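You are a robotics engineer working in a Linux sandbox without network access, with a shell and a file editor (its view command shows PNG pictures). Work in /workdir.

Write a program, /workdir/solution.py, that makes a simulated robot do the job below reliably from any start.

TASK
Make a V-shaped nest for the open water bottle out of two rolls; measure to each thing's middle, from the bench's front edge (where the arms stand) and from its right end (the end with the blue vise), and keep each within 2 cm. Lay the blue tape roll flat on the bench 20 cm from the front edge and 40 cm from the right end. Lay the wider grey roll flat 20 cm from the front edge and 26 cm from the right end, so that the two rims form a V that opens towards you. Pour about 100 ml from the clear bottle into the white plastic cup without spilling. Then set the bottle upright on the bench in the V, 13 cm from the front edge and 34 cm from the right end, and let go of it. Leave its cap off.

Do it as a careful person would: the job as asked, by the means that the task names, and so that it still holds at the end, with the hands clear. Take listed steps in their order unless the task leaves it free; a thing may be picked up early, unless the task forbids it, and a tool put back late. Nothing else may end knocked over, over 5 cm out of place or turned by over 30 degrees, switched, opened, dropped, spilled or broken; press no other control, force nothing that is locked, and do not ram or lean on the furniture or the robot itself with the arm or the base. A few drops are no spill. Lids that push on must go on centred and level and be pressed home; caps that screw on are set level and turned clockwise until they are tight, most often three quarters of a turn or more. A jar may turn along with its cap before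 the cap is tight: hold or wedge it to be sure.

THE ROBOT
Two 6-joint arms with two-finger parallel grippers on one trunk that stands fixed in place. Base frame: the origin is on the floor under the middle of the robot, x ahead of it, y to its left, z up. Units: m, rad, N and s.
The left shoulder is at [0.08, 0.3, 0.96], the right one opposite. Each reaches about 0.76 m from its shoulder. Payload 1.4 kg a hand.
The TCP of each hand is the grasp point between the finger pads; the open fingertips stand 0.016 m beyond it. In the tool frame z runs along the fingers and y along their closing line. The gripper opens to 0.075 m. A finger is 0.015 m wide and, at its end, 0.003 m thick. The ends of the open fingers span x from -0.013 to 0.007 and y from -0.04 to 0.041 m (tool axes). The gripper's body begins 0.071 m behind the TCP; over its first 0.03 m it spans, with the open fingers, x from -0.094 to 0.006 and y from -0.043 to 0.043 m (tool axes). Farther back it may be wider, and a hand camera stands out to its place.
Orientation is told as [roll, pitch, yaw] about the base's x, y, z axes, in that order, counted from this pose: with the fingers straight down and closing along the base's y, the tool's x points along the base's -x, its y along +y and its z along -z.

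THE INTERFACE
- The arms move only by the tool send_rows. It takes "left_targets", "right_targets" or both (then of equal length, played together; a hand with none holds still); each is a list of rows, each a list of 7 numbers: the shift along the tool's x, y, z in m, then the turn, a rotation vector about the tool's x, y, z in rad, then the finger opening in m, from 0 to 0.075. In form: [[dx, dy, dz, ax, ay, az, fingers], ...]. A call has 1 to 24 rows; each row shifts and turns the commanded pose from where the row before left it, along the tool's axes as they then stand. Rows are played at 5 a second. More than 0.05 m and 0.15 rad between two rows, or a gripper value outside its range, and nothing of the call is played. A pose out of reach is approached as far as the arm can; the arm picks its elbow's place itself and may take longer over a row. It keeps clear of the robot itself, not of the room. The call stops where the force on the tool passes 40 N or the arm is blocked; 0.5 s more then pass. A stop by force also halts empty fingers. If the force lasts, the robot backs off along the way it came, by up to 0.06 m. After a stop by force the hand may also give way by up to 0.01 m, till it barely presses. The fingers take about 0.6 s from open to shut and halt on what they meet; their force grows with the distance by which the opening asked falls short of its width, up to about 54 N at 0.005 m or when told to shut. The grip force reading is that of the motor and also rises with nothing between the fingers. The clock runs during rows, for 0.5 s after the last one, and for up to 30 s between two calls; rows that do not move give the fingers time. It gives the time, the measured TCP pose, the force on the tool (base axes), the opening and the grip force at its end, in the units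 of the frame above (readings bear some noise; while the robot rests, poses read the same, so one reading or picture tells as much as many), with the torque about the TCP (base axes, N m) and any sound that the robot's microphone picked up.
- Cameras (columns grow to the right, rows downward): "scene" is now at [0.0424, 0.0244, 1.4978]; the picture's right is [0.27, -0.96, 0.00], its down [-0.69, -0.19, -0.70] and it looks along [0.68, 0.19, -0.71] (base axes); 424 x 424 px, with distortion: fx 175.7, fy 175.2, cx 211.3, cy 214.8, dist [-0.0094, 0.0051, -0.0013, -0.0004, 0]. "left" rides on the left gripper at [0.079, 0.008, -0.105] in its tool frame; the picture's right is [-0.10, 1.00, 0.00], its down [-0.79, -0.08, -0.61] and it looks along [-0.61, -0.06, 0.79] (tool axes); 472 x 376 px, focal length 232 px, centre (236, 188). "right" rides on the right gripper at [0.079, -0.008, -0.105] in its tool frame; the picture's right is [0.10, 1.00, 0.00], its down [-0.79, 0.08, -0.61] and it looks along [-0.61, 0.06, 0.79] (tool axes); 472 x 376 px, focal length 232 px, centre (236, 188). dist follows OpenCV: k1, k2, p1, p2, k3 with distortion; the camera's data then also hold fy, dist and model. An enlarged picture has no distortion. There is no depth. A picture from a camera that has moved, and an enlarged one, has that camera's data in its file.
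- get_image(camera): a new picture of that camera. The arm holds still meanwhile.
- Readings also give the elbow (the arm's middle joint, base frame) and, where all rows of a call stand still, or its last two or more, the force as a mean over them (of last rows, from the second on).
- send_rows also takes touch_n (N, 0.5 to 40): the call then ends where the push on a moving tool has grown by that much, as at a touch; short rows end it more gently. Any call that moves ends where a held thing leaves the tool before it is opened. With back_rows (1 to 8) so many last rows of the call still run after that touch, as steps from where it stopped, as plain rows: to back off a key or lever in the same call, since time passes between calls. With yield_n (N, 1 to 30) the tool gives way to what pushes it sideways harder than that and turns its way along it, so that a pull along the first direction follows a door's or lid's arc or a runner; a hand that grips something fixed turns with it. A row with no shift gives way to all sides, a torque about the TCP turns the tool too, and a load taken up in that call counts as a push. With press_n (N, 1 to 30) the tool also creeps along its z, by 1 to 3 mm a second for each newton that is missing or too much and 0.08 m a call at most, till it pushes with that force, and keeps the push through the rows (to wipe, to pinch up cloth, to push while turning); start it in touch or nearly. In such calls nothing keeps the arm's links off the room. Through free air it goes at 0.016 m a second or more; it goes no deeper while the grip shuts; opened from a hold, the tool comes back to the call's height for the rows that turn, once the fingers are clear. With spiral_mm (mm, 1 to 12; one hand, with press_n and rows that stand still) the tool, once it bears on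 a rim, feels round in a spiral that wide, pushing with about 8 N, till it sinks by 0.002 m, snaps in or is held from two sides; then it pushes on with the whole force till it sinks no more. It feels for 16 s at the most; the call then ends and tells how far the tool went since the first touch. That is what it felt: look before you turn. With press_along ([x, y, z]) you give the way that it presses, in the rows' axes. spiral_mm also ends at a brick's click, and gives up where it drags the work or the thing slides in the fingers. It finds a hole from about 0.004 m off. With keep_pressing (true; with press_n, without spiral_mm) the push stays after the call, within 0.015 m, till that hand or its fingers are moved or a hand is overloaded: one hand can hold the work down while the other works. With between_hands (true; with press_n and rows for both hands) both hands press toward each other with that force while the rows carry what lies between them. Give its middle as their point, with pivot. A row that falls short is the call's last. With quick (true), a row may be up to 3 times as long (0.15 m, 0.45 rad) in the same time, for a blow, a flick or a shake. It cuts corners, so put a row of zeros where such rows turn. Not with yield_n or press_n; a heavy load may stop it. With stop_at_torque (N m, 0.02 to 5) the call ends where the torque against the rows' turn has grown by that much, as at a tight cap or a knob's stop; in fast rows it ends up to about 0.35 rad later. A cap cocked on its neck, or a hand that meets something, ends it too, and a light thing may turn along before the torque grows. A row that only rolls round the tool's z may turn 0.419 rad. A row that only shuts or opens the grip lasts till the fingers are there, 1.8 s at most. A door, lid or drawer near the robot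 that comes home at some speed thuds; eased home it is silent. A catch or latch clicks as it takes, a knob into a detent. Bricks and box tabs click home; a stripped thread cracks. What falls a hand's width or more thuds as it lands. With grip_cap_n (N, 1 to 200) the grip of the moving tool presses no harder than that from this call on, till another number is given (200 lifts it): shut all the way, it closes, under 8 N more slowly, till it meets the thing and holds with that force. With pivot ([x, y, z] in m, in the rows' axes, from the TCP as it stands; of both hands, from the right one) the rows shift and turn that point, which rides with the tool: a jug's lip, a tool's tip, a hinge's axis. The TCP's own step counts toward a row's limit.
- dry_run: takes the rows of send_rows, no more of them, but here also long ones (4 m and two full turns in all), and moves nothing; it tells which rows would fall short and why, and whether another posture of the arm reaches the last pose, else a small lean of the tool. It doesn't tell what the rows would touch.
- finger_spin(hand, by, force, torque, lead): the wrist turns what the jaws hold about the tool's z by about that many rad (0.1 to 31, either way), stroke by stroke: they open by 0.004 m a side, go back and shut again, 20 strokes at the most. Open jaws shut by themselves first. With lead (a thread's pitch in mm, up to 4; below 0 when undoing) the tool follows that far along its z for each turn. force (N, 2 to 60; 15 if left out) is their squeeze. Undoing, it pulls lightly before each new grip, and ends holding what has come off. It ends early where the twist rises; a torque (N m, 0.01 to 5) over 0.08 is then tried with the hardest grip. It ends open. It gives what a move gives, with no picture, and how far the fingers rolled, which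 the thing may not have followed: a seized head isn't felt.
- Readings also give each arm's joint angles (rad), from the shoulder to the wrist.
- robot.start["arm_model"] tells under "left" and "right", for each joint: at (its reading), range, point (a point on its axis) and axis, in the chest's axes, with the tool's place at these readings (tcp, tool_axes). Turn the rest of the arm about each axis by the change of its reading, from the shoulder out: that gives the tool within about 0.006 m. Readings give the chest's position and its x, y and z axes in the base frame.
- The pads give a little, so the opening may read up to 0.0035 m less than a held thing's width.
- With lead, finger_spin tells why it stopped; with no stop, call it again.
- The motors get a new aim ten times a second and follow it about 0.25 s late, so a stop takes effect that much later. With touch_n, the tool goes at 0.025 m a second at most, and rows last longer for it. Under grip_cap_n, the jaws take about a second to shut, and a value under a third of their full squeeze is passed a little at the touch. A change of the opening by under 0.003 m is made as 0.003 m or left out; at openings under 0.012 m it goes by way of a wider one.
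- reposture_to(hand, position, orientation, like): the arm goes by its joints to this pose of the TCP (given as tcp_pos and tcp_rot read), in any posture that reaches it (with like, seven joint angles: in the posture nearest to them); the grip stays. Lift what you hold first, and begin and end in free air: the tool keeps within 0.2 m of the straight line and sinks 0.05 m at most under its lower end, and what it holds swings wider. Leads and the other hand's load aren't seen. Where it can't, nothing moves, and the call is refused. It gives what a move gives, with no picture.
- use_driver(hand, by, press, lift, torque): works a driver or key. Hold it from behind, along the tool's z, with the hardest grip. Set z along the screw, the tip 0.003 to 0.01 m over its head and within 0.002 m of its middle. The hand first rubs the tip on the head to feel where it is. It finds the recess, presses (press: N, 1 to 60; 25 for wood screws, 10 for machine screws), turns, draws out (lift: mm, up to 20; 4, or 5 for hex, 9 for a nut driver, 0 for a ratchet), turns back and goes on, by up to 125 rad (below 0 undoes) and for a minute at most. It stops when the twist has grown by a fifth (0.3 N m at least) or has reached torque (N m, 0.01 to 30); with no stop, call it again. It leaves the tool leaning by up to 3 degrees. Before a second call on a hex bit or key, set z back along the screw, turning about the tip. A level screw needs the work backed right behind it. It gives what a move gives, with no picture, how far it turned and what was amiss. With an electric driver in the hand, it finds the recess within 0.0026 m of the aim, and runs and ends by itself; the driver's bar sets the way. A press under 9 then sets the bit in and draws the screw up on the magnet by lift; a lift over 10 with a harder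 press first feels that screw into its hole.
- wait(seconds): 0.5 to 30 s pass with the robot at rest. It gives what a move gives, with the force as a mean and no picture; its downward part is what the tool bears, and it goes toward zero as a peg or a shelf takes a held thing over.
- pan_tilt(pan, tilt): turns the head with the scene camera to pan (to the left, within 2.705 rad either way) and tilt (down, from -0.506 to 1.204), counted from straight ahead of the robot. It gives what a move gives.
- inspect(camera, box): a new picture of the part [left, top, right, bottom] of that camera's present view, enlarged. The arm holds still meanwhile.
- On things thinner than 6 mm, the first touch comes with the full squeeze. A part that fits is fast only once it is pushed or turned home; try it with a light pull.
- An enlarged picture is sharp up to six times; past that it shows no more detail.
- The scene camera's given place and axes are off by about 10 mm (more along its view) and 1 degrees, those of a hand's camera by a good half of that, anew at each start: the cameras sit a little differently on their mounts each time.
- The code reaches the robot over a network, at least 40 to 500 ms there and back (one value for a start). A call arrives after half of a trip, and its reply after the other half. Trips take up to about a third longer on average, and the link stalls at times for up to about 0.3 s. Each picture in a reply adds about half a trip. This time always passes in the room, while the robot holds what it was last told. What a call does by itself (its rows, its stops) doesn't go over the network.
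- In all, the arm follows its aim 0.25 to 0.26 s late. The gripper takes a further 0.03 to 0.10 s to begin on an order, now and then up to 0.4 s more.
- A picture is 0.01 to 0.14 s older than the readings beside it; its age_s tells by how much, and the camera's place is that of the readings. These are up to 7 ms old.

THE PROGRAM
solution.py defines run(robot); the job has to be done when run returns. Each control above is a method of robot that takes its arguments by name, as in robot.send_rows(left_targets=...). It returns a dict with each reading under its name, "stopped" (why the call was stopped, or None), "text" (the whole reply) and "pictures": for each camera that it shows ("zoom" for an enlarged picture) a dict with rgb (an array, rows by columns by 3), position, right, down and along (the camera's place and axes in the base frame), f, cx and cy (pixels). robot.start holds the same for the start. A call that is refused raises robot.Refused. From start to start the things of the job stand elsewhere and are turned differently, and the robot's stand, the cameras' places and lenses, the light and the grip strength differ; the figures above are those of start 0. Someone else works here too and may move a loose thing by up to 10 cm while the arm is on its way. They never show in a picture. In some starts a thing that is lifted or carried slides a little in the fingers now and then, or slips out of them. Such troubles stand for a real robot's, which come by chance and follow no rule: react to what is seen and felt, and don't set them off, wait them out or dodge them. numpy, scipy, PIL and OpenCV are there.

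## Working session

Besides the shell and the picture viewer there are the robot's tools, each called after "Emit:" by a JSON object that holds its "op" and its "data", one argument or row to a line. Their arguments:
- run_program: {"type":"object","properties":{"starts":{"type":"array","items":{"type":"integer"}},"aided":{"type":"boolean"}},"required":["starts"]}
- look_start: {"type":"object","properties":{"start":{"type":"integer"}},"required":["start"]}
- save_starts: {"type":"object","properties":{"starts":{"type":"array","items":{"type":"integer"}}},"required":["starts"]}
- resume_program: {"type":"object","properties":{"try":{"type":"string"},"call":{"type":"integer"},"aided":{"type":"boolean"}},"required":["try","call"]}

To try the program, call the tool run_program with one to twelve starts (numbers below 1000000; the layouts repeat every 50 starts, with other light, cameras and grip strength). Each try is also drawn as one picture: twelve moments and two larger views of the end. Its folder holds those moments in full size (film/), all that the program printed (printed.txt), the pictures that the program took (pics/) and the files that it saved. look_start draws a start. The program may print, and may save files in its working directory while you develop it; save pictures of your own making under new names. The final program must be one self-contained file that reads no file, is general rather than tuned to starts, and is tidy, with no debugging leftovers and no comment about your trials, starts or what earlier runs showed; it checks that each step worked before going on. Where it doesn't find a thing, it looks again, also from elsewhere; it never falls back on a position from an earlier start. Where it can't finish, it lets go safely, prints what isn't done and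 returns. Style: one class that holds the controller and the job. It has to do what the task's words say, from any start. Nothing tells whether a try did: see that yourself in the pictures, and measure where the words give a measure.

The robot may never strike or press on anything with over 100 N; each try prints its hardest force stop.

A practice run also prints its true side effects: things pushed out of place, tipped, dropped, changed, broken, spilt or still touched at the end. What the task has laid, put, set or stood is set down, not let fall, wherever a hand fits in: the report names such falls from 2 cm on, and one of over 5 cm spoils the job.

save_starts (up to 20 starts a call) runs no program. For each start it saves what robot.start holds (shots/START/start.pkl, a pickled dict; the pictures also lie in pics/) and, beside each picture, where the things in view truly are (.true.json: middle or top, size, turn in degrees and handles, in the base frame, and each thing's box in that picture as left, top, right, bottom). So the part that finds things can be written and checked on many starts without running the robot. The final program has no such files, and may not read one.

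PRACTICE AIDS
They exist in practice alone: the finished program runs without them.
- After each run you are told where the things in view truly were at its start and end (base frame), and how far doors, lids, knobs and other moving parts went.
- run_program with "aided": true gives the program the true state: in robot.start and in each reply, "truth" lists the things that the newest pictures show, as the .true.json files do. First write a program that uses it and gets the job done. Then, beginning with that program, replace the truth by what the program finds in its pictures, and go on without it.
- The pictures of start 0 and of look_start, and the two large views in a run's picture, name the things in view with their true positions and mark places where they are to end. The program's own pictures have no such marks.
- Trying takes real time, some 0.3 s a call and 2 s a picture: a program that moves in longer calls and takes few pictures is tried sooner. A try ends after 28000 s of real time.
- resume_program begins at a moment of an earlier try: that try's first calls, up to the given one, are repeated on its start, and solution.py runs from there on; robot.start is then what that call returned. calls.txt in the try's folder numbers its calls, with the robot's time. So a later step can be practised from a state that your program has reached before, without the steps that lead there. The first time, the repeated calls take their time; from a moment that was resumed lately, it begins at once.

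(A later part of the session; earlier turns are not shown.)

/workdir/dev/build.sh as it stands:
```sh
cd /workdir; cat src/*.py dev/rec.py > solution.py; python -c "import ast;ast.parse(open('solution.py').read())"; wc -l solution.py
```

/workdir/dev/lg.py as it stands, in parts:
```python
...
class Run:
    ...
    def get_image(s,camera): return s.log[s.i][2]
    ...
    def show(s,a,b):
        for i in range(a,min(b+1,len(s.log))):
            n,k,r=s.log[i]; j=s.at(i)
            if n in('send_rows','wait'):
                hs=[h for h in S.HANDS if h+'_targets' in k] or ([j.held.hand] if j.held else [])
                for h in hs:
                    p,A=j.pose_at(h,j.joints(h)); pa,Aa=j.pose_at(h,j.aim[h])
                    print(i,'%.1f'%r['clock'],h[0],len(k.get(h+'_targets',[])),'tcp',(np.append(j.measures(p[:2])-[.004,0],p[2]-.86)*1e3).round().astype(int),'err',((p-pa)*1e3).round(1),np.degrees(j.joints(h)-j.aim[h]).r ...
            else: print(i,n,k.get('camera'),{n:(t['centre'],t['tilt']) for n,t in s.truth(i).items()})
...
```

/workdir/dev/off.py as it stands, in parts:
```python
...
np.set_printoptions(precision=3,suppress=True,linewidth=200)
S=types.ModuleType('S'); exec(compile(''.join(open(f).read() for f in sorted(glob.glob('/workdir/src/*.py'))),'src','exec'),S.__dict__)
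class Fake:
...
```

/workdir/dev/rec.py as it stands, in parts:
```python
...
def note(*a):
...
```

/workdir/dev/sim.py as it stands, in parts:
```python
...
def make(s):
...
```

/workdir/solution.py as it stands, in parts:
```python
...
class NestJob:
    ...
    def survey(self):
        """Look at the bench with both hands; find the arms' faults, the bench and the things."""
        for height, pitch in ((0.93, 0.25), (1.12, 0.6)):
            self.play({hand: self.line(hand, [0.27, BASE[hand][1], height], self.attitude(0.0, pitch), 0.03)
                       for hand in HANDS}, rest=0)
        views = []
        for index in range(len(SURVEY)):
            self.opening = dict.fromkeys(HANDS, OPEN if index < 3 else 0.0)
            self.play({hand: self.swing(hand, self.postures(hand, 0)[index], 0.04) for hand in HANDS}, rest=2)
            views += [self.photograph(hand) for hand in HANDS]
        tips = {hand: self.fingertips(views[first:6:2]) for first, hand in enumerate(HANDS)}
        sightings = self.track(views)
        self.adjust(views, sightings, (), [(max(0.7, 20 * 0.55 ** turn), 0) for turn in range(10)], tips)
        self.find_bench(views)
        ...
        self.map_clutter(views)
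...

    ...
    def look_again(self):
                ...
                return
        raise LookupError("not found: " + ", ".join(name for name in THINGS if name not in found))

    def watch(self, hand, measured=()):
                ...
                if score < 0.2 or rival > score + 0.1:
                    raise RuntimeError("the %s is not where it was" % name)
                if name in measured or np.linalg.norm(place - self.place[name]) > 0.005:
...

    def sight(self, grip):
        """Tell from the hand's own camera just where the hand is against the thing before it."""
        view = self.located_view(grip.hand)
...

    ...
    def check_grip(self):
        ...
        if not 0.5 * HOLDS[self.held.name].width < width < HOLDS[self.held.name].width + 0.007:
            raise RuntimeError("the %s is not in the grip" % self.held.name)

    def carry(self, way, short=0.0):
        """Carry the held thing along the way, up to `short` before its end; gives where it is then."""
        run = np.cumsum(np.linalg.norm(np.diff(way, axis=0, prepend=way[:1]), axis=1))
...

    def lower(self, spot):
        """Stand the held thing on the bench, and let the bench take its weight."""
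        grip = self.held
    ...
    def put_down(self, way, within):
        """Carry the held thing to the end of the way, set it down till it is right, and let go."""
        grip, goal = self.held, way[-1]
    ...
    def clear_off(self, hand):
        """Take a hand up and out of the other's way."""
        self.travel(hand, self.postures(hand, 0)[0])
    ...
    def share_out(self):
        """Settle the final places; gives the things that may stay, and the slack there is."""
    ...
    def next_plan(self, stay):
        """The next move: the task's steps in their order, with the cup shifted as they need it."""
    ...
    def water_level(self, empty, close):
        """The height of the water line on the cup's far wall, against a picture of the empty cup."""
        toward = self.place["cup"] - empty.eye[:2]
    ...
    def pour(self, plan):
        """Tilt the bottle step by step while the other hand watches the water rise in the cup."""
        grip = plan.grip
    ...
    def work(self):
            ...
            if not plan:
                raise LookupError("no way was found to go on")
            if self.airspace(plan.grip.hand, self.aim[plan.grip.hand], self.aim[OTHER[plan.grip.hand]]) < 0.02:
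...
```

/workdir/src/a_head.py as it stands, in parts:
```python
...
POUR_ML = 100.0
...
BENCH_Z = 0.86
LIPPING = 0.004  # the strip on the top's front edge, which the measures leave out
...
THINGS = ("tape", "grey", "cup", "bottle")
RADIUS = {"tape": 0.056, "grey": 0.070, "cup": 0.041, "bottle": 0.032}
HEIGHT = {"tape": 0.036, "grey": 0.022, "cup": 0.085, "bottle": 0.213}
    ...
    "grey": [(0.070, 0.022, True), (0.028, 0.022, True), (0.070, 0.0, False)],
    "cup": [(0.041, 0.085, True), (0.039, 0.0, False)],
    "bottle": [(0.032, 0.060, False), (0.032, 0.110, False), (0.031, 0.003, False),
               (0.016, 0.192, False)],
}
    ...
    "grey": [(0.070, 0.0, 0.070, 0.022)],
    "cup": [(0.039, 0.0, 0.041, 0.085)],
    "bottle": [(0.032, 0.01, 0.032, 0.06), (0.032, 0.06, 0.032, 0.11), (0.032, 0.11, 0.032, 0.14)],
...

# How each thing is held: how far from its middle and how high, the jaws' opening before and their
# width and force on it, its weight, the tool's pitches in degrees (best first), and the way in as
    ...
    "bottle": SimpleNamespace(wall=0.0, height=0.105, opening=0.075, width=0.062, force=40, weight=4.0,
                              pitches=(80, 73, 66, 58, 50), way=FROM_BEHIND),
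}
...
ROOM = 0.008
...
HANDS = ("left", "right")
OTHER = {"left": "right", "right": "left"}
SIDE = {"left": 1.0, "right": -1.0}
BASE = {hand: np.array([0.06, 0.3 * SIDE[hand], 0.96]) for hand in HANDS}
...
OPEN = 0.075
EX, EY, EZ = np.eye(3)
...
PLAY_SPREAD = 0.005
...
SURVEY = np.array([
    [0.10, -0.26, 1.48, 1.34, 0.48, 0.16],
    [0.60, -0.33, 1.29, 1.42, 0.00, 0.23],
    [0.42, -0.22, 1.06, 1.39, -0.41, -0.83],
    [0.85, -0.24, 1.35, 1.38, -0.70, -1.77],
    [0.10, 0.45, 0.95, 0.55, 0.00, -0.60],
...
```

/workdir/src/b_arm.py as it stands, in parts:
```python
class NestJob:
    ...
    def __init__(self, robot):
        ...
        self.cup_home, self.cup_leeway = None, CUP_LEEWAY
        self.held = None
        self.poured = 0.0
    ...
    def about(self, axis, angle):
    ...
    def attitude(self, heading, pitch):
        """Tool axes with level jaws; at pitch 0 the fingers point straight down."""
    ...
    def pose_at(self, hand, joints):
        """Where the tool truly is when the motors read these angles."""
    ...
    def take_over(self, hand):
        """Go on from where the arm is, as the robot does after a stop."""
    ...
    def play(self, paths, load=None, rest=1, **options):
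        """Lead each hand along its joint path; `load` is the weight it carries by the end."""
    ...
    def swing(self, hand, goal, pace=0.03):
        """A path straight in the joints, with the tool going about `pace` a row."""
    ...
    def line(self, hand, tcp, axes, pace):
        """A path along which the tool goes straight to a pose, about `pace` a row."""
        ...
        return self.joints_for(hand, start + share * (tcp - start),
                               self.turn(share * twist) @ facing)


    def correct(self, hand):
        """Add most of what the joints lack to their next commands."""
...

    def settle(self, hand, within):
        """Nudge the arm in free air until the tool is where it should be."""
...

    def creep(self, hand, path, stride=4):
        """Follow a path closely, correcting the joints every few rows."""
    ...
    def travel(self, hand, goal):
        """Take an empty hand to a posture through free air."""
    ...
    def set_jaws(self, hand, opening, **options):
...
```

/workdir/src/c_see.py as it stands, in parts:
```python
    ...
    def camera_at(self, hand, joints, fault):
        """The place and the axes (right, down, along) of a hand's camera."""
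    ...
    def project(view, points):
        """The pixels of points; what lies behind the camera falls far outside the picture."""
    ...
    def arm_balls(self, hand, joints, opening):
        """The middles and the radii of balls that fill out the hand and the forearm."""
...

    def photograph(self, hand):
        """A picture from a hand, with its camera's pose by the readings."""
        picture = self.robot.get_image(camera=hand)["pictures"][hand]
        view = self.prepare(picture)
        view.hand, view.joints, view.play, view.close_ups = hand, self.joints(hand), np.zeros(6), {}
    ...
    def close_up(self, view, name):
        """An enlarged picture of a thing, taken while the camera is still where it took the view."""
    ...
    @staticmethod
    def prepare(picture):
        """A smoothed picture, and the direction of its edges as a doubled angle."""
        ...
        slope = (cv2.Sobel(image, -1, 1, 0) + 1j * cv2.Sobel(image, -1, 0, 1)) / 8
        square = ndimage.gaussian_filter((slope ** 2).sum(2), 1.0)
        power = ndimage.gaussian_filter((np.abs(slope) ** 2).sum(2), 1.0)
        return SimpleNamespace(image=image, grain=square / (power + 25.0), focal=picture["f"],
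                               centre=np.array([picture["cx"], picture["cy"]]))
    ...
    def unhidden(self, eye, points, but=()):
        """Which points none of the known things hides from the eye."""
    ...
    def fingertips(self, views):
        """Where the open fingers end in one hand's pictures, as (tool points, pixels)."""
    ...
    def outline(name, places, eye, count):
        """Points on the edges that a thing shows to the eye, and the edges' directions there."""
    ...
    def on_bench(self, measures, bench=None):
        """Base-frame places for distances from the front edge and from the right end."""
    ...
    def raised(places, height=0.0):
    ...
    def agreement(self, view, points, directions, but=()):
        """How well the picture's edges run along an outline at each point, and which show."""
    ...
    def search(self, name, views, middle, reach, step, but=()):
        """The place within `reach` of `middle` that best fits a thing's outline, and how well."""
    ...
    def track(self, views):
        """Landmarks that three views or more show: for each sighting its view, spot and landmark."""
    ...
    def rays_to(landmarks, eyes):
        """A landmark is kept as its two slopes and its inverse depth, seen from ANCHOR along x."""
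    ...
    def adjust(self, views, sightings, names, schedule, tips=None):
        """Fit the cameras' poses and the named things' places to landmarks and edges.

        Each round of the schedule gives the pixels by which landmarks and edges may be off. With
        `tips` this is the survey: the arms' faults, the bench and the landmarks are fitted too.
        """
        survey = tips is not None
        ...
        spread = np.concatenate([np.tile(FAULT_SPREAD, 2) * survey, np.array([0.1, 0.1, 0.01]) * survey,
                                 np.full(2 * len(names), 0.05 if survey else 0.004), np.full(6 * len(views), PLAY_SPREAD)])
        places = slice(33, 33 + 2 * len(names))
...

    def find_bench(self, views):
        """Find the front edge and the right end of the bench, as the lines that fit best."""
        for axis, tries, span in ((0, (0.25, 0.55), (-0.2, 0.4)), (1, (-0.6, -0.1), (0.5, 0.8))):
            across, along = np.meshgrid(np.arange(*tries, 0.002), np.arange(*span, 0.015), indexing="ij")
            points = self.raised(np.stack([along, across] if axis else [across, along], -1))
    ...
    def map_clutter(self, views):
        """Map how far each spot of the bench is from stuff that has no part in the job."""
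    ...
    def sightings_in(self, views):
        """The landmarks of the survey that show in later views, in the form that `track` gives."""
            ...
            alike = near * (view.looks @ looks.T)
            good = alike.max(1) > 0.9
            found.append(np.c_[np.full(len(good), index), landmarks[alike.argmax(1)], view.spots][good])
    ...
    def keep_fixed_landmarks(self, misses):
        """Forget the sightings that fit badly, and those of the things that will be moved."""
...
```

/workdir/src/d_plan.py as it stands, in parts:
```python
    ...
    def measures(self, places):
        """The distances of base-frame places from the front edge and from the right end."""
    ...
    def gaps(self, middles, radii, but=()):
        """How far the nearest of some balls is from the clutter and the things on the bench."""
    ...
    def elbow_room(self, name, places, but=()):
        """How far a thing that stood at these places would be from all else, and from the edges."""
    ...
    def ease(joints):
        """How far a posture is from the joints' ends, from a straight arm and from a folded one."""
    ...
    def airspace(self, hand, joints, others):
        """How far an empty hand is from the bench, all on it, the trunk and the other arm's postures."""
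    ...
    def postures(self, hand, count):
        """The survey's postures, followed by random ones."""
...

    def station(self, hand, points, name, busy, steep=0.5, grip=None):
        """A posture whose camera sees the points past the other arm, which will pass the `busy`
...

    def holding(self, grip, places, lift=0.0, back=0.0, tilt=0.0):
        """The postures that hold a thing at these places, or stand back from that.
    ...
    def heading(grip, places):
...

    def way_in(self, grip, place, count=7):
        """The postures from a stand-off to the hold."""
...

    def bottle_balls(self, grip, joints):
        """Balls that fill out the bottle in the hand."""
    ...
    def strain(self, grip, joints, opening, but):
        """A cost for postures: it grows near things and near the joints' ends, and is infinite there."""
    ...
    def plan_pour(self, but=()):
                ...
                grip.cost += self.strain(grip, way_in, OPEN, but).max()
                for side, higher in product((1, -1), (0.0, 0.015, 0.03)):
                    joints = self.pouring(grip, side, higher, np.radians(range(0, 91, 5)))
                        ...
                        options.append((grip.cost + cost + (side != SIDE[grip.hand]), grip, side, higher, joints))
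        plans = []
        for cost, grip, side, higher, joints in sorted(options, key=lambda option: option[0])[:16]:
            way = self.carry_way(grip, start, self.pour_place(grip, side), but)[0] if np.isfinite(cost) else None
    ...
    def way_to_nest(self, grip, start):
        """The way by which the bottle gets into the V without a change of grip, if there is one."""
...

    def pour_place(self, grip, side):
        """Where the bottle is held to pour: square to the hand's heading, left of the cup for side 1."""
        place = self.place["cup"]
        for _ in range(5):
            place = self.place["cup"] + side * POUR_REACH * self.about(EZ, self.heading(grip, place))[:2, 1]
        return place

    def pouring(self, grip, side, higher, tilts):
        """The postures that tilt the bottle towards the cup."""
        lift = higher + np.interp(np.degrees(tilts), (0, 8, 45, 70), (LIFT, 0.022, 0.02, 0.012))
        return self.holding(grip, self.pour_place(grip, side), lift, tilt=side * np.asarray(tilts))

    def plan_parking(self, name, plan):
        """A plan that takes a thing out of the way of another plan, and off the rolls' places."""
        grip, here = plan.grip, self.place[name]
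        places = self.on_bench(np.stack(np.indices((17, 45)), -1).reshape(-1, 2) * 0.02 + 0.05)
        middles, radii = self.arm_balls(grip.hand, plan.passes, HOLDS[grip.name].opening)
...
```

View /tmp/a.png

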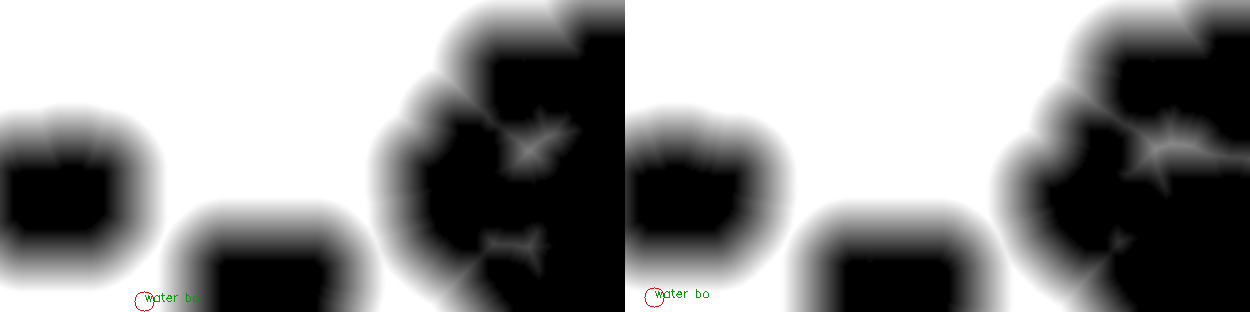

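```bash
cd /workdir; cp -r src /tmp/src_v1; python - <<'E'
import re
def sub(f,a,b):
    s=open(f).read(); assert s.count(a)==1,(f,a,s.count(a)); open(f,'w').write(s.replace(a,b))
def between(f,a,b,new):
    s=open(f).read(); i=s.index(a); k=s.index(b,i) if b else len(s); open(f,'w').write(s[:i]+new+s[k:])
A,B,C,D='src/a_head.py','src/b_arm.py','src/c_see.py','src/d_plan.py'
sub(A,'''    "cup": [(0.041, 0.085, True), (0.039, 0.0, False)],
    "bottle": [(0.032, 0.060, False), (0.032, 0.110, False), (0.031, 0.003, False),
               (0.016, 0.192, False)],''','''    "cup": [(0.0408, 0.085, True), (0.0365, 0.0, False)],
    "bottle": [(0.0322, 0.0595, False), (0.0322, 0.1095, False), (0.030, 0.0005, False),
               (0.016, 0.197, False)],''')
sub(A,'"cup": [(0.039, 0.0, 0.041, 0.085)],','"cup": [(0.0365, 0.0, 0.0412, 0.085)],')
between(A,'# How each thing is held','ROOM = ','''# How each thing is held. Rolls and cup are pinched by the wall, at a radius, no deeper than a depth
# and along no more than a chord. Then the jaws' opening before and their width and force on it, its
# weight, the tool's pitches in degrees (best first), and the way in as steps (back, up).
FROM_ABOVE = ((0.04, 0.065), (0.0, 0.055), (0.0, 0.033), (0.0, 0.0))
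FROM_BEHIND = ((0.085, 0.025), (0.06, 0.0), (0.035, 0.0), (0.0, 0.0))
HOLDS = {
    "tape": SimpleNamespace(wall=0.047, depth=0.027, chord=0.04, opening=0.05, width=0.021, force=40,
                            weight=1.0, pitches=(42, 35, 48, 28, 54, 60), way=FROM_ABOVE),
    "grey": SimpleNamespace(wall=0.049, depth=0.019, chord=0.036, opening=0.07, width=0.040, force=50,
                            weight=1.5, pitches=(32, 40, 25, 47, 54), way=FROM_ABOVE),
    "cup": SimpleNamespace(wall=0.039, depth=0.025, chord=0.04, opening=0.04, width=0.0055, force=20,
                           weight=0.2, pitches=(45, 52, 36, 58, 64), way=FROM_ABOVE),
    "bottle": SimpleNamespace(wall=0.0, opening=0.075, width=0.062, force=40,
                              weight=4.0, pitches=(73, 66, 80, 58, 50), way=FROM_BEHIND),
}
CUP_FLOOR, CUP_INSIDE, CUP_FLARE = 0.003, 0.035, 0.055
LIFT = 0.012
BOTTLE_BALLS = np.array([[0.02, 0.035], [0.05, 0.034], [0.08, 0.034], [0.11, 0.034], [0.138, 0.032],
                         [0.162, 0.023], [0.182, 0.016], [0.199, 0.018]])
''')
sub(B,'''self.turn(share * twist) @ facing)


''','''self.turn(share * twist) @ facing)

''')
between(B,'    def settle(','    def creep(','''    def lag(self, hand):
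        """How far the tool is from where it was sent."""
        return self.pose_at(hand, self.joints(hand))[0] - self.pose_at(hand, self.aim[hand])[0]

    def settle(self, hand, within):
        """Nudge the arm in free air until the tool is where it should be."""
        for _ in range(5):
            if (np.linalg.norm(self.lag(hand)) < within
                    and np.abs(self.aim[hand] - self.joints(hand)).max() < 8 * within):
                return
            self.correct(hand)
            self.play({hand: self.aim[hand]})

''')
sub(C,'''    def photograph(self, hand):
        """A picture from a hand, with its camera's pose by the readings."""
        picture = self.robot.get_image(camera=hand)["pictures"][hand]
        view = self.prepare(picture)''','''    def photograph(self, hand, blur=1.0):
        """A picture from a hand, with its camera's pose by the readings."""
        picture = self.robot.get_image(camera=hand)["pictures"][hand]
        view = self.prepare(picture, blur)''')
sub(C,'def prepare(picture):','def prepare(picture, blur=1.0):')
sub(C,'''        square = ndimage.gaussian_filter((slope ** 2).sum(2), 1.0)
        power = ndimage.gaussian_filter((np.abs(slope) ** 2).sum(2), 1.0)
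        return SimpleNamespace(image=image, grain=square / (power + 25.0), focal=picture["f"],''','''        square = ndimage.gaussian_filter((slope ** 2).sum(2), blur)
        power = ndimage.gaussian_filter((np.abs(slope) ** 2).sum(2), blur)
        return SimpleNamespace(image=image, grain=square / (power + 25.0 / blur), focal=picture["f"],''')
sub(C,'''        """Fit the cameras' poses and the named things' places to landmarks and edges.

        Each round of the schedule gives the pixels by which landmarks and edges may be off. With
        `tips` this is the survey: the arms' faults, the bench and the landmarks are fitted too.''','''        """Fit the cameras' poses and the named things' places to landmarks and edges.

        `names` tells for each thing how far off its place may be. Each round of the schedule gives
        the pixels by which landmarks and edges may be off. With `tips` this is the survey: the
        arms' faults, the bench and the landmarks are fitted too.''')
sub(C,'''                                 np.full(2 * len(names), 0.05 if survey else 0.004), np.full(6 * len(views), PLAY_SPREAD)])''','''                                 np.repeat(list(names.values()), 2), np.full(6 * len(views), PLAY_SPREAD)])''')
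sub(C,'''axis=1)


    def find_bench''','''axis=1)

    def find_bench''')
sub(C,'good = alike.max(1) > 0.9','good = alike.max(1) > 0.92')
between(D,'    def station(','    def holding(','''    def station(self, hand, points, name, busy, grip, steep):
        """A posture whose camera sees the points past the other arm, which will pass the `busy`
        postures and end in the last one. `steep` is the least sine of the line of sight."""
        joints = np.vstack([self.aim[hand], self.postures(hand, 30000)])
        liking = np.ones(len(joints))
        liking[:1 + len(SURVEY)] = [1.3] + [1.4] * len(SURVEY)
        eyes, axes = self.camera_at(hand, joints, self.fault[hand])
        rays = points.mean(0) - eyes
        distance = np.linalg.norm(rays, axis=1)
        right, down, along = np.einsum("ni,nij->jn", rays, axes)
        keep = np.flatnonzero((np.abs(right) < 0.75 * along) & (np.abs(down / along + 0.33) < 0.27)
                              & (along > 0) & (-rays[:, 2] > steep * distance) & (distance > 0.22))
        keep = keep[self.airspace(hand, joints[keep], busy) > 0.04]
        middles, radii = self.arm_balls(grip.hand, busy[-1], HOLDS[grip.name].opening)
        if name != grip.name:
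            middles, radii = map(np.concatenate, zip((middles, radii), self.bottle_balls(grip, busy[-1])))
        landmarks = self.landmarks[np.unique(self.looks[1])]
        scores = []
        for index in keep:
            sight = eyes[index] - points
            share = np.clip(((middles[:, None] - points) * sight).sum(2) / (sight ** 2).sum(1), 0, 1)
            clear = np.linalg.norm(points + share[..., None] * sight - middles[:, None], axis=2) > radii[:, None]
            seen = clear.all(0) & self.unhidden(eyes[index], points, (name, grip.name))
            local = self.rays_to(landmarks, eyes[index]) @ axes[index]
            marks = (np.abs(local[:, :2] + [0, 0.2] * local[:, 2:]) < [1.0, 0.6] * local[:, 2:]).all(1).mean()
            scores.append(liking[index] * seen.mean() ** 2 * min(0.1 + marks, 0.4) / (distance[index] + 0.1))
        if not np.any(scores):
            raise RuntimeError("the %s camera gets no view of the %s" % (hand, name))
        note("station", hand, keep[np.argmax(scores)], max(scores), distance[keep[np.argmax(scores)]])
        return joints[keep[np.argmax(scores)]]

    @staticmethod
    def grip_offset(name, pitch, side):
        """Where the TCP is from the middle of a thing's foot: ahead, to the left and up."""
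        hold, sin, cos = HOLDS[name], np.sin(pitch), np.cos(pitch)
        if name == "bottle":  # as low as the camera under the hand allows
            return np.array([0.0, 0.0, max(0.075, 0.04 + 0.082 * sin - 0.11 * cos)])
        depth = min(hold.depth, (hold.chord - 0.02 * cos) * cos / sin)
        return np.array([depth * sin / cos / 2 - 0.003 * cos - 0.016 * sin, side * hold.wall,
                         HEIGHT[name] - depth + 0.016 * cos + 0.007 * sin])

    def grips(self, name):
        """The ways to hold a thing, each with a cost."""
        hold = HOLDS[name]
        for hand, turn, side in product(HANDS, np.radians(range(-60, 61, 12)), (1, -1) if hold.wall else (0,)):
            for rank, pitch in enumerate(np.radians(hold.pitches)):
                yield SimpleNamespace(name=name, hand=hand, turn=turn, pitch=pitch, origin=self.place[name],
                                      offset=self.grip_offset(name, pitch, side),
                                      cost=0.15 * rank + 0.8 * abs(turn))

''')
between(D,'    def way_in(','    def bottle_balls(','''    def way_in(self, grip, place, stages=np.linspace(0, 3, 7)):
        """The postures from the stand-off, at stage 0, to the hold, at stage 3."""
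        back, lift = (np.interp(stages, range(4), part) for part in np.transpose(HOLDS[grip.name].way))
        return self.holding(grip, place, lift, back)

''')
between(D,'                for side, higher in product(','        plans = []\n        for cost, grip, side','''                for side, higher in product((1, -1), (0.0, 0.015, 0.035)):
                    joints = self.pouring(grip, side, higher, np.radians(range(0, 91, 5)))
                    room = self.gaps(*self.bottle_balls(grip, joints), ("bottle", *but)).min()
                    middles, radii = self.arm_balls(grip.hand, joints, HOLDS["bottle"].width)
                    if (room > 0.006 and (middles[..., 2] - radii).min() > BENCH_Z + ROOM
                            and self.elbow_room("bottle", self.pour_place(grip, side), but) > ROOM):
                        cost = self.strain(grip, joints, HOLDS["bottle"].width, but).max() + 25 * higher
                        options.append((grip.cost + cost + (side != SIDE[grip.hand]), grip, side, higher, joints))
''')
between(D,'    def pour_place(','    def plan_parking(','''    def pour_place(self, grip, side):
        """Where the bottle is held to pour: square to the hand's heading, left of the cup for side 1."""
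        place, reach = self.place["cup"], HEIGHT["bottle"] - grip.offset[2] + 0.012
        for _ in range(5):
            place = self.place["cup"] + side * reach * self.about(EZ, self.heading(grip, place))[:2, 1]
        return place

    def pouring(self, grip, side, higher, tilts):
        """The postures that tilt the bottle, its foot clear of the bench and its lip of the cup."""
        held_at, sin, cos = grip.offset[2], np.sin(tilts), np.cos(tilts)
        for_foot = LIFT + held_at * cos + (0.045 + higher) * sin
        for_lip = HEIGHT["cup"] + 0.042 + higher - (HEIGHT["bottle"] - held_at) * cos
        lift = np.maximum(for_foot, for_lip) - held_at
        return self.holding(grip, self.pour_place(grip, side), lift, tilt=side * tilts)

''')
E
cat > src/e_job.py <<'E'

    # ------------------------------------------------------------------ looking

    def survey(self):
        """Look at the bench with both hands; find the arms' faults, the bench and the things."""
        for height, pitch in ((0.93, 0.25), (1.12, 0.6)):
            self.play({hand: self.line(hand, [0.27, BASE[hand][1], height], self.attitude(0.0, pitch), 0.03)
                       for hand in HANDS}, rest=0)
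        views = []
        for index in range(len(SURVEY)):
            self.opening = dict.fromkeys(HANDS, OPEN if index < 3 else 0.0)
            self.play({hand: self.swing(hand, self.postures(hand, 0)[index], 0.04) for hand in HANDS}, rest=2)
            views += [self.photograph(hand) for hand in HANDS]
        tips = {hand: self.fingertips(views[first:6:2]) for first, hand in enumerate(HANDS)}
        sightings = self.track(views)
        self.adjust(views, sightings, {}, [(max(0.7, 20 * 0.55 ** turn), 0) for turn in range(10)], tips)
        self.find_bench(views)
        found = self.find(views[2:], 0.3)
        misses = self.adjust(views, sightings, dict.fromkeys(found, 0.05),
                             [(0.7, reach) for reach in (6, 5, 4, 3, 3, 2, 2)], tips)
        self.keep_fixed_landmarks(misses)
        self.map_clutter(views)
        self.surveyed = dict(self.fault)
        if len(found) < len(THINGS):
            self.look_again()
        self.cup_home = self.place["cup"]

    def find(self, views, least):
        """Search the whole work area; gives the things that fit better than `least` somewhere."""
        known, self.place = self.place, {}
        for name in THINGS:
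            place = self.search(name, views[::len(views) // 7 + 1], self.on_bench((0.2, 0.44)), (0.19, 0.42), 0.007)[0]
            place, score = self.search(name, views, place, 0.012, 0.002)
            note("find", name, len(views), score, self.measures(place) - [LIPPING, 0])
            if score > least:
                self.place[name] = place
        found, self.place = list(self.place), {**known, **self.place}
        return found

    def located_view(self, hand, blur=1.0):
        """A picture whose camera's pose has been fitted to the landmarks and the bench's edges."""
        view = self.photograph(hand, blur)
        self.adjust([view], self.sightings_in([view]), {}, [(6, 0), (3, 0), (1.5, 5), (0.7, 3), (0.7, 2)])
        return view

    def look_again(self):
        """Find all things anew: from where the hands are, then from more and more postures."""
        self.find([self.located_view(hand) for hand in HANDS], 0.5)
        views = []
        for indices in ((1, 2, 3), (0, 5), (6, 4)):
            for index, hand in product(indices, HANDS):
                posture = self.postures(hand, 0)[index]
                if self.airspace(hand, posture, self.aim[OTHER[hand]]) > 0.02:
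                    self.opening[hand] = 0.0
                    self.travel(hand, posture)
                    views.append(self.located_view(hand))
            found = self.find(views, 0.3)
            self.adjust(views, self.sightings_in(views), dict.fromkeys(found, 0.01),
                        [(0.7, reach) for reach in (4, 3, 2, 2)])
            if len(found) == len(THINGS):
                note("places", {name: self.measures(place) - [LIPPING, 0] for name, place in self.place.items()})
                return
        raise LookupError("not found: " + ", ".join(name for name in THINGS if name not in found))

    def shows(self, view, name):
        """Whether enough of a thing should show in a view to go by."""
        return self.agreement(view, *self.outline(name, self.place[name], view.eye, 24), (name,))[1].mean() > 0.35

    def confirm(self, view, name, reach):
        """Where a view shows a thing, which must be within `reach` of where it is expected."""
        place, score = self.search(name, [view], self.place[name], reach, 0.002)
        elsewhere, rival = self.search(name, [view], self.place[name], 0.12, 0.004)
        note("confirm", view.hand, name, score, rival, place - self.place[name], elsewhere - self.place[name])
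        if score < 0.2 or rival > score + 0.1:
            raise RuntimeError("the %s is not where it was" % name)
        return place

    def watch(self, hand, measured=(), close=()):
        """Check from this hand that all is in its place, and measure some things anew.

        Things that lie `close` to these are enlarged too, to go by."""
        view = self.located_view(hand)
        spreads = {}
        for name in THINGS:
            if (name in measured or name != self.holds()) and self.shows(view, name):
                place = self.confirm(view, name, 0.024 if name in measured else 0.012)
                spreads[name] = 0.001
                if name in measured or np.linalg.norm(place - self.place[name]) > 0.007:
                    self.place[name], spreads[name] = place, 0.01
                if name in close or spreads[name] > 0.001:
                    view.close_ups[name] = self.close_up(view, name)
        self.adjust([view], self.sightings_in([view]), spreads, [(0.7, reach) for reach in (3, 2, 1.5, 1)])
        note("watch", {name: self.measures(self.place[name]) - [LIPPING, 0] for name in spreads})
        return view

    def sight(self, grip, reach):
        """Tell from the hand's own camera just where the hand is against the thing before it."""
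        view = self.located_view(grip.hand, 2.5)
        before = self.place[grip.name]
        self.place[grip.name] = self.confirm(view, grip.name, reach)
        self.adjust([view], self.sightings_in([view]), {grip.name: 0.004}, [(0.7, pixels) for pixels in (9, 6, 4, 3, 2)])
        note("sight", grip.name, self.place[grip.name] - before,
             self.pose_at(grip.hand, view.joints + view.play)[0] - self.pose_at(grip.hand, view.joints)[0])
        self.fault[grip.hand] = self.fault[grip.hand] + np.pad(view.play, (0, 9))

    # ------------------------------------------------------------------ handling

    def holds(self):
        """The name of the thing that a hand has shut on, if any."""
        return self.grip.name if self.grip and not self.opening[self.grip.hand] else None

    def post_watcher(self, grip, name, points, busy, steep=0.45):
        """Bring the other hand to where its camera will see the points."""
        hand = OTHER[grip.hand]
        self.opening[hand] = 0.0
        self.travel(hand, self.station(hand, points, name, np.vstack([self.aim[grip.hand], busy]), grip, steep))

    def watch_over(self, grip, place, busy):
        """Post the other hand to see the thing as it is set down at a place."""
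        points = self.outline(grip.name, place, BASE[OTHER[grip.hand]] + EZ, 16)[0]
        self.post_watcher(grip, grip.name, points, np.vstack([busy, self.holding(grip, place)]))

    def pick_up(self, grip):
        """Go in stage by stage, with a look at each; shut the jaws and lift."""
        hand, name, hold = grip.hand, grip.name, HOLDS[grip.name]
        self.opening[hand] = hold.opening
        self.travel(hand, self.way_in(grip, self.place[name], 0))
        self.settle(hand, 0.003)
        self.grip = grip
        self.watch(OTHER[hand])
        for stage in range(3):
            self.sight(grip, 0.006 if stage else 0.014)
            path = self.way_in(grip, self.place[name], stage + np.linspace(0, 1, 7)[1:])
            self.creep(hand, path, 3 if stage else 6)
            if stage < 2:
                self.settle(hand, 0.002)
        note("arrived", self.lag(hand))
        if np.linalg.norm(self.lag(hand)) > 0.008:
            raise RuntimeError("something is in the fingers' way at the %s" % name)
        self.robot.get_image(camera=hand)  # DEV
        self.set_jaws(hand, 0.0, grip_cap_n=hold.force)
        self.check_grip()
        self.robot.get_image(camera=hand)  # DEV
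        grip.offset[2] += self.lag(hand)[2]
        self.play({hand: self.holding(grip, self.place[name], np.linspace(0, LIFT, 5))}, hold.weight)
        self.settle(hand, 0.003)
        self.check_grip()
        self.robot.get_image(camera=hand)  # DEV

    def check_grip(self):
        width, usual = self.reading[self.grip.hand + "_gripper_width"], HOLDS[self.grip.name].width
        note("width", width)
        if not 0.5 * usual < width < usual + 0.007:
            raise RuntimeError("the %s is not in the grip" % self.grip.name)

    def carry(self, way, short=0.0):
        """Carry the held thing along the way, up to `short` before its end; gives where it is then."""
        run = np.cumsum(np.linalg.norm(np.diff(way, axis=0, prepend=way[:1]), axis=1))
        length = max(run[-1] - short, 0.0)
        left = np.linspace(1, 0, int(length / 0.009) + 3)[1:] ** 1.3
        places = np.transpose([np.interp(length * (1 - left), run, part) for part in way.T])
        self.creep(self.grip.hand, self.holding(self.grip, places, LIFT))
        self.check_grip()
        self.robot.get_image(camera=self.grip.hand)  # DEV
        self.place[self.grip.name] = places[-1]
        return places[-1]

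    def lower(self, spot):
        """Stand the held thing on the bench, and let the bench take its weight."""
        grip = self.grip
        self.play({grip.hand: self.holding(grip, spot, [0.008, 0.005])})
        self.settle(grip.hand, 0.001)
        self.play({grip.hand: self.holding(grip, spot, [0.003, 0.001, 0.0])}, rest=0)
        self.play({grip.hand: self.holding(grip, spot, [-0.001, -0.002, -0.003])}, 0.0)

    def put_down(self, way, within):
        """Carry the held thing to the end of the way, set it down till it is right, and let go."""
        grip, name, goal = self.grip, self.grip.name, way[-1]
        near = [other for other in THINGS
                if np.linalg.norm(self.place[other] - goal) < RADIUS[other] + RADIUS[name] + 0.015]
        spot = self.carry(way, max(0.0, 0.008 - self.elbow_room(name, goal)))
        for attempt in range(5):
            self.lower(spot)
            self.watch(OTHER[grip.hand], [name], near)
            miss = goal - self.place[name]
            note("miss", miss, within)
            if np.linalg.norm(miss) < within or attempt == 4:
                break
            self.play({grip.hand: self.holding(grip, spot, [0.0, 0.004, 0.008])}, HOLDS[name].weight)
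            spot, self.place[name] = spot + miss, goal
        self.let_go()
        self.watch(OTHER[grip.hand], [name], near)

    def let_go(self):
        """Open the jaws and draw the hand out by its way in."""
        hand, hold = self.grip.hand, HOLDS[self.grip.name]
        self.set_jaws(hand, hold.opening)
        tcp, axes = self.pose_at(hand, self.aim[hand])
        ahead = np.cross(axes[:, 1], EZ)
        for (back, lift), stride in zip(hold.way[1::-1], (2, 8)):
            self.creep(hand, self.line(hand, tcp - back * ahead + lift * EZ, axes, 0.009), stride)
        self.grip, self.fault = None, dict(self.surveyed)

    def break_off(self):
        """After trouble: set down what is held, and take the hand away."""
        if self.grip:
            hand = self.grip.hand
            if self.holds() and self.reading[hand + "_gripper_width"] > 0.002:
                tcp, axes = self.pose_at(hand, self.aim[hand])
                self.play({hand: self.line(hand, self.raised(tcp[:2], self.grip.offset[2]), axes, 0.003)}, 0.0)
            self.take_over(hand)
            self.let_go()

    def clear_off(self, hand):
        """Take a hand up and out of the other's way."""
        self.travel(hand, self.postures(hand, 0)[0])

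    def move(self, plan, within):
        grip = plan.grip
        note("MOVE", grip.name, grip.hand, np.degrees([grip.turn, grip.pitch]), grip.offset[1], self.measures(plan.way[[0, -1]]).ravel() - [LIPPING, 0, LIPPING, 0], plan.cost)
        self.watch_over(grip, plan.way[-1], plan.passes)
        self.pick_up(grip)
        self.put_down(plan.way, within)

E
sed -n '/# -* the job/,$p' /tmp/src_v1/e_job.py >> src/e_job.py
cat > src/f_pour.py <<'E'

    def water_level(self, empty, close):
        """The height of the water line on the cup's far wall, against a picture of the empty cup."""
        toward = self.place["cup"] - empty.eye[:2]
        angles = np.arctan2(toward[1], toward[0]) + np.linspace(-0.8, 0.8, 41)
        heights = np.arange(CUP_FLOOR - 0.004, 0.06, 0.00025)[:, None, None]
        wall = np.stack([np.cos(angles), np.sin(angles), 0 * angles], -1) * (CUP_INSIDE + CUP_FLARE * heights)
        pixels = np.float32(self.project(empty, self.raised(self.place["cup"]) + wall + heights * EZ))
        before, now = (np.log(cv2.remap(view.image, pixels, None, cv2.INTER_LINEAR) + 10) for view in (empty, close))
        change = np.median(now - before, axis=1)
        tint = change[:, 1:].mean(1) - change[:, 0]
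        step = -ndimage.gaussian_filter1d(tint, 2, order=1) * 5
        note("level", heights[step.argmax(), 0], step.max())
        return heights.ravel()[step.argmax()] if step.max() > 0.012 else CUP_FLOOR

    @staticmethod
    def volume(level):
        """The millilitres that fill the cup to a level."""
        return 1e6 * np.pi * (CUP_INSIDE + CUP_FLARE * (level + CUP_FLOOR) / 2) ** 2 * (level - CUP_FLOOR)

    def tilt_to(self, plan, start, end, pace=2.5):
        tilts = np.linspace(start, end, int(abs(end - start) / pace) + 2)[1:]
        self.creep(plan.grip.hand, self.pouring(plan.grip, plan.side, plan.higher, np.radians(tilts)), 6)

    def pour(self, plan):
        """Tilt the bottle step by step while the other hand watches the water rise in the cup."""
        grip = plan.grip
        hand, watcher = grip.hand, OTHER[grip.hand]
        note("POUR", hand, np.degrees([grip.turn, grip.pitch]), plan.side, plan.higher, plan.finishes)
        around = np.arange(12) * np.pi / 6
        level = self.raised(self.place["cup"] + 0.036 * np.c_[np.cos(around), np.sin(around)], 0.03)
        self.post_watcher(grip, "cup", level, plan.passes, 0.75)
        self.pick_up(grip)
        self.carry(plan.way)
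        self.watch(watcher, ["cup"])
        tilt = 50.0
        try:
            self.tilt_to(plan, 0.0, tilt)
            self.settle(hand, 0.002)
            view = self.watch(watcher, ["cup"])
            empty = view.close_ups["cup"]
            self.robot.get_image(camera=hand)  # DEV
            while self.poured < POUR_ML - 7 and tilt < 92:
                step = np.clip((POUR_ML - self.poured) / 35, 0.4, 2.5)
                self.tilt_to(plan, tilt, tilt + step)
                self.correct(hand)
                tilt += step
                self.reading = self.robot.wait(seconds=1.5)
                self.poured = self.volume(self.water_level(empty, self.close_up(view, "cup")))
                note("tilt", tilt, self.poured)
            self.robot.get_image(camera=hand)  # DEV
        finally:
            self.tilt_to(plan, tilt, 0.0, 4)
        self.water_level(empty, self.close_up(view, "cup"))
        self.poured = max(self.poured, 1)
        self.share_out()
        way = self.way_to_nest(grip, plan.way[-1])
        if way is None:
            way = plan.way[-1:]
        self.watch_over(grip, way[-1], self.holding(grip, way, LIFT))
        self.put_down(way, 0.003)

    def step(self):
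        """Do the next thing that is to be done; gives False if nothing is."""
        stay, slack = self.share_out()
        if len(stay) == len(THINGS):
            return False
        plan = self.next_plan(stay)
        if not plan:
            raise LookupError("no way was found to go on")
        if self.airspace(plan.grip.hand, self.aim[plan.grip.hand], self.aim[OTHER[plan.grip.hand]]) < 0.02:
            self.clear_off(plan.grip.hand)
        if hasattr(plan, "side"):
            self.pour(plan)
        else:
            exact = np.linalg.norm(plan.way[-1] - self.final[plan.grip.name]) < 0.001
            self.move(plan, np.clip(slack / 2, 0.0007, 0.003) if exact else 0.008)
        return True

    def work(self):
        self.survey()
        note("places", {name: self.measures(place) - [LIPPING, 0] for name, place in self.place.items()})
        troubles = 0
        for _ in range(16):
            try:
                if not self.step():
                    self.look_again()
                    if not self.step():
                        break
            except RuntimeError as trouble:
                print(trouble)
                note("TROUBLE", trouble)
                troubles += 1
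                self.break_off()
                if troubles > 3:
                    break
                self.look_again()
E
sed -i 's/self.held = None/self.grip = None/' src/a_head.py; sed -i "s/'held'/'grip','opening'/" dev/rec.py; sed -i 's/j.held/j.grip/g' dev/lg.py; sh dev/build.sh; OMP_NUM_THREADS=1 OPENBLAS_NUM_THREADS=1 python dev/sim.py 1 2 5 6 8 9 25 14
```

```text
1414 solution.py
1 (5s) slack 12.9 | bottle l t0 p66 s0 [46, 750] c0.5 | tape l t-12 p42 s-1 [204, 391] c0.8 | grey r t-12 p40 s-1 [202, 253] c0.7 | POURbottle l t-24 p80 s1 [273, 606] c2.2 h35 | ->[122, 336]
2 (4s) slack 12.9 | bottle l t36 p73 s0 [46, 770] c0.7 | tape l t-24 p42 s-1 [204, 389] c1.8 | grey r t-12 p32 s-1 [201, 252] c0.4 | POURbottle l t-36 p80 s1 [286, 576] c2.4 h35 | ->[122, 336]
5 (6s) slack 11.2 | cup l t-12 p45 s1 [243, 496] c0.5 | bottle l t0 p73 s0 [46, 250] c0.4 | tape l t-24 p42 s-1 [204, 396] c0.8 | grey r t0 p40 s-1 [203, 255] c2.0 | POURbottle l t12 p80 s1 [225, 618] c1.9 h35 | ->[123, 338]
6 (5s) slack 6.9 | cup r t0 p64 s-1 [205, 492] c0.8 | bottle l t0 p66 s0 [46, 770] c0.5 | tape l t-24 p48 s-1 [203, 388] c1.5 | grey r t-12 p32 s-1 [201, 252] c0.4 | POURbottle l t-24 p80 s1 [273, 595] c2.2 h35 | ->[121, 335]
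8 (6s) slack 13.0 | bottle l t0 p73 s0 [46, 250] c0.3 | tape l t-12 p48 s-1 [204, 399] c0.9 | grey r t12 p40 s-1 [203, 256] c2.4 | POURbottle l t12 p80 s1 [232, 625] c1.9 h35 | ->[123, 339]
9 (9s) slack 13.1 | bottle l t0 p73 s0 [66, 710] c0.2 | cup l t0 p45 s1 [46, 250] c0.3 | tape l t0 p54 s-1 [204, 403] c0.9 | grey r t0 p47 s-1 [203, 257] c1.8 | POURbottle l t12 p80 s1 [83, 368] c1.9 h35 | ->[124, 340] | cup l t0 p45 s-1 [104, 461] c0.6
25 (9s) slack 6.8 | cup l t0 p64 s1 [274, 459] c0.7 | bottle l t0 p73 s0 [46, 250] c0.2 | tape l t0 p42 s-1 [191, 396] c0.4 | grey r t12 p40 s-1 [204, 256] c1.5 | POURbottle l t0 p80 s1 [287, 582] c1.7 h35 | ->[120, 332]
14 (7s) slack 12.3 | bottle r t0 p73 s0 [66, 670] c0.2 | cup l t0 p64 s-1 [270, 487] c0.6 | tape l t24 p60 s-1 [203, 400] c1.6 | grey r t0 p40 s-1 [203, 256] c0.5 | POURbottle l t24 p80 s1 [238, 606] c2.1 h35 | ->[123, 339]
```

```bash
cd /workdir; cat > dev/t17.py <<'E'
from sim import *
j=make(1); j.place={'cup':j.place['cup'],'bottle':j.place['bottle']}
for g in j.grips('bottle'):
    if g.hand=='left' and abs(g.turn+np.radians(12))<.01:
        for hi in (0,.015,.035):
            T=np.arange(0,91,5); q=j.pouring(g,1,hi,np.radians(T))
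            m,r=j.bottle_balls(g,q); G=np.array([[j.gaps(m[i,k:k+1],r[k:k+1],('bottle',)) for k in range(len(r))] for i in range(len(T))]); a=np.unravel_index(G.argmin(),G.shape)
            m,r=j.arm_balls('left',q,.062); H=np.array([[j.gaps(m[i,k:k+1],r[k:k+1],('bottle',)) for k in range(len(r))] for i in range(len(T))]); b=np.unravel_index(H.argmin(),H.shape)
            Z=m[...,2]-r-.86; c=np.unravel_index(Z.argmin(),Z.shape); e=j.ease(q)
            print(round(np.degrees(g.pitch)),g.offset[2].round(3),hi,'bottle %.3f t%d b%d'%(G.min(),T[a[0]],a[1]),'hand %.3f t%d b%d'%(H.min(),T[b[0]],b[1]),'bench %.3f t%d b%d'%(Z.min(),T[c[0]],c[1]),'ease %.2f t%d'%(e.min(),T[e.argmin()]),q[e.argmin()])
E
python dev/t17.py
```

```text
73 0.086 0 bottle -0.017 t70 b0 hand -0.001 t70 b23 bench 0.030 t0 b37 ease 0.42 t90 [-0.159  0.718  1.842 -0.989  0.217  1.571]
73 0.086 0.015 bottle -0.010 t40 b0 hand -0.001 t70 b23 bench 0.030 t0 b37 ease 0.42 t90 [-0.159  0.68   1.834 -0.944  0.217  1.571]
73 0.086 0.035 bottle -0.003 t25 b0 hand 0.012 t70 b23 bench 0.030 t0 b37 ease 0.42 t90 [-0.159  0.633  1.819 -0.881  0.217  1.571]
66 0.075 0 bottle -0.016 t35 b0 hand -0.007 t70 b23 bench 0.034 t70 b20 ease 0.42 t90 [-0.179  0.748  1.783 -0.961  0.378  1.571]
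66 0.075 0.015 bottle -0.012 t30 b0 hand -0.006 t70 b23 bench 0.035 t0 b37 ease 0.42 t90 [-0.179  0.712  1.776 -0.917  0.378  1.571]
66 0.075 0.035 bottle -0.005 t25 b0 hand 0.008 t70 b23 bench 0.035 t0 b37 ease 0.42 t90 [-0.179  0.666  1.76  -0.855  0.378  1.571]
80 0.102 0 bottle -0.019 t60 b0 hand 0.005 t70 b23 bench 0.030 t0 b37 ease 0.42 t90 [-0.142  0.696  1.884 -1.01   0.051  1.571]
80 0.102 0.015 bottle -0.009 t45 b0 hand 0.006 t70 b23 bench 0.030 t0 b37 ease 0.42 t90 [-0.142  0.658  1.877 -0.963  0.051  1.571]
80 0.102 0.035 bottle 0.001 t30 b0 hand 0.019 t70 b23 bench 0.030 t0 b37 ease 0.42 t90 [-0.142  0.609  1.861 -0.899  0.051  1.571]
58 0.075 0 bottle -0.016 t35 b0 hand -0.017 t70 b23 bench 0.036 t70 b20 ease 0.42 t90 [-0.217  0.795  1.693 -0.917  0.556  1.571]
58 0.075 0.015 bottle -0.012 t30 b0 hand -0.013 t70 b23 bench 0.051 t70 b20 ease 0.42 t90 [-0.217  0.76   1.685 -0.874  0.556  1.571]
58 0.075 0.035 bottle -0.005 t25 b0 hand 0.007 t70 b23 bench 0.054 t0 b37 ease 0.42 t90 [-0.217  0.716  1.669 -0.815  0.556  1.571]
50 0.075 0 bottle -0.016 t35 b0 hand -0.017 t70 b23 bench 0.039 t70 b20 ease 0.42 t90 [-0.248  0.852  1.58  -0.861  0.726  1.571]
50 0.075 0.015 bottle -0.012 t30 b0 hand -0.012 t70 b23 bench 0.054 t70 b20 ease 0.42 t90 [-0.248  0.819  1.572 -0.82   0.726  1.571]
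50 0.075 0.035 bottle -0.005 t25 b0 hand 0.006 t70 b22 bench 0.073 t0 b37 ease 0.42 t90 [-0.248  0.778  1.556 -0.763  0.726  1.571]
```

```bash
cd /workdir; cat > dev/ed.py <<'E'
A,B,C,D,E,F=['/workdir/src/'+n for n in ('a_head.py','b_arm.py','c_see.py','d_plan.py','e_job.py','f_pour.py')]
def sub(f,a,b):
    s=open(f).read(); assert s.count(a)==1,(f,a,s.count(a)); open(f,'w').write(s.replace(a,b))
def between(f,a,b,new):
    s=open(f).read(); assert s.count(a)==1,(f,a,s.count(a)); i=s.index(a); k=s.index(b,i) if b else len(s); open(f,'w').write(s[:i]+new+s[k:])
E
PYTHONPATH=dev python - <<'E'
from ed import *
between(D,'    def pour_place(','    def plan_parking(','''    def pour_place(self, grip, side):
        """Where the bottle is held to pour: square to the hand's heading, left of the cup for side 1."""
        place, beside = self.place["cup"], [-0.006, side * (HEIGHT["bottle"] - grip.offset[2] + 0.012)]
        for _ in range(5):
            place = self.place["cup"] + self.about(EZ, self.heading(grip, place))[:2, :2] @ beside
        return place

    def pouring(self, grip, side, higher, tilts):
        """The postures that tilt the bottle towards the cup."""
        lift = np.interp(np.degrees(tilts), (0, 15), (LIFT, POUR_HEIGHT + higher - grip.offset[2]))
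        return self.holding(grip, self.pour_place(grip, side), lift, tilt=side * tilts)

''')
sub(A,'LIFT = 0.012\n','LIFT = 0.012\nPOUR_HEIGHT = 0.122\n')
sub(D,'(0.0, 0.015, 0.035)','(0.0, 0.015, 0.03)')
sub(A,'pitches=(73, 66, 80, 58, 50)','pitches=(80, 73, 66, 58, 50)')
E
OMP_NUM_THREADS=1 OPENBLAS_NUM_THREADS=1 python dev/sim.py 1 2 5 6 8 9 25 14 | sed 's/.*POUR//'; sh dev/build.sh
```

```text
bottle l t24 p80 s1 [168, 611] c1.6 h0 | ->[122, 336]
bottle l t-36 p80 s1 [281, 581] c1.7 h0 | ->[122, 336]
bottle l t0 p80 s1 [244, 620] c1.2 h30 | ->[123, 338]
bottle l t24 p80 s1 [169, 610] c1.6 h0 | ->[121, 335]
bottle l t0 p80 s1 [251, 625] c1.2 h30 | ->[123, 339]
bottle l t0 p80 s1 [101, 360] c1.2 h30 | ->[124, 340] | cup l t0 p45 s-1 [104, 461] c0.6
bottle l t0 p80 s1 [281, 582] c1.1 h0 | ->[120, 332]
bottle l t24 p80 s1 [232, 605] c1.5 h0 | ->[123, 339]
1412 solution.py
```

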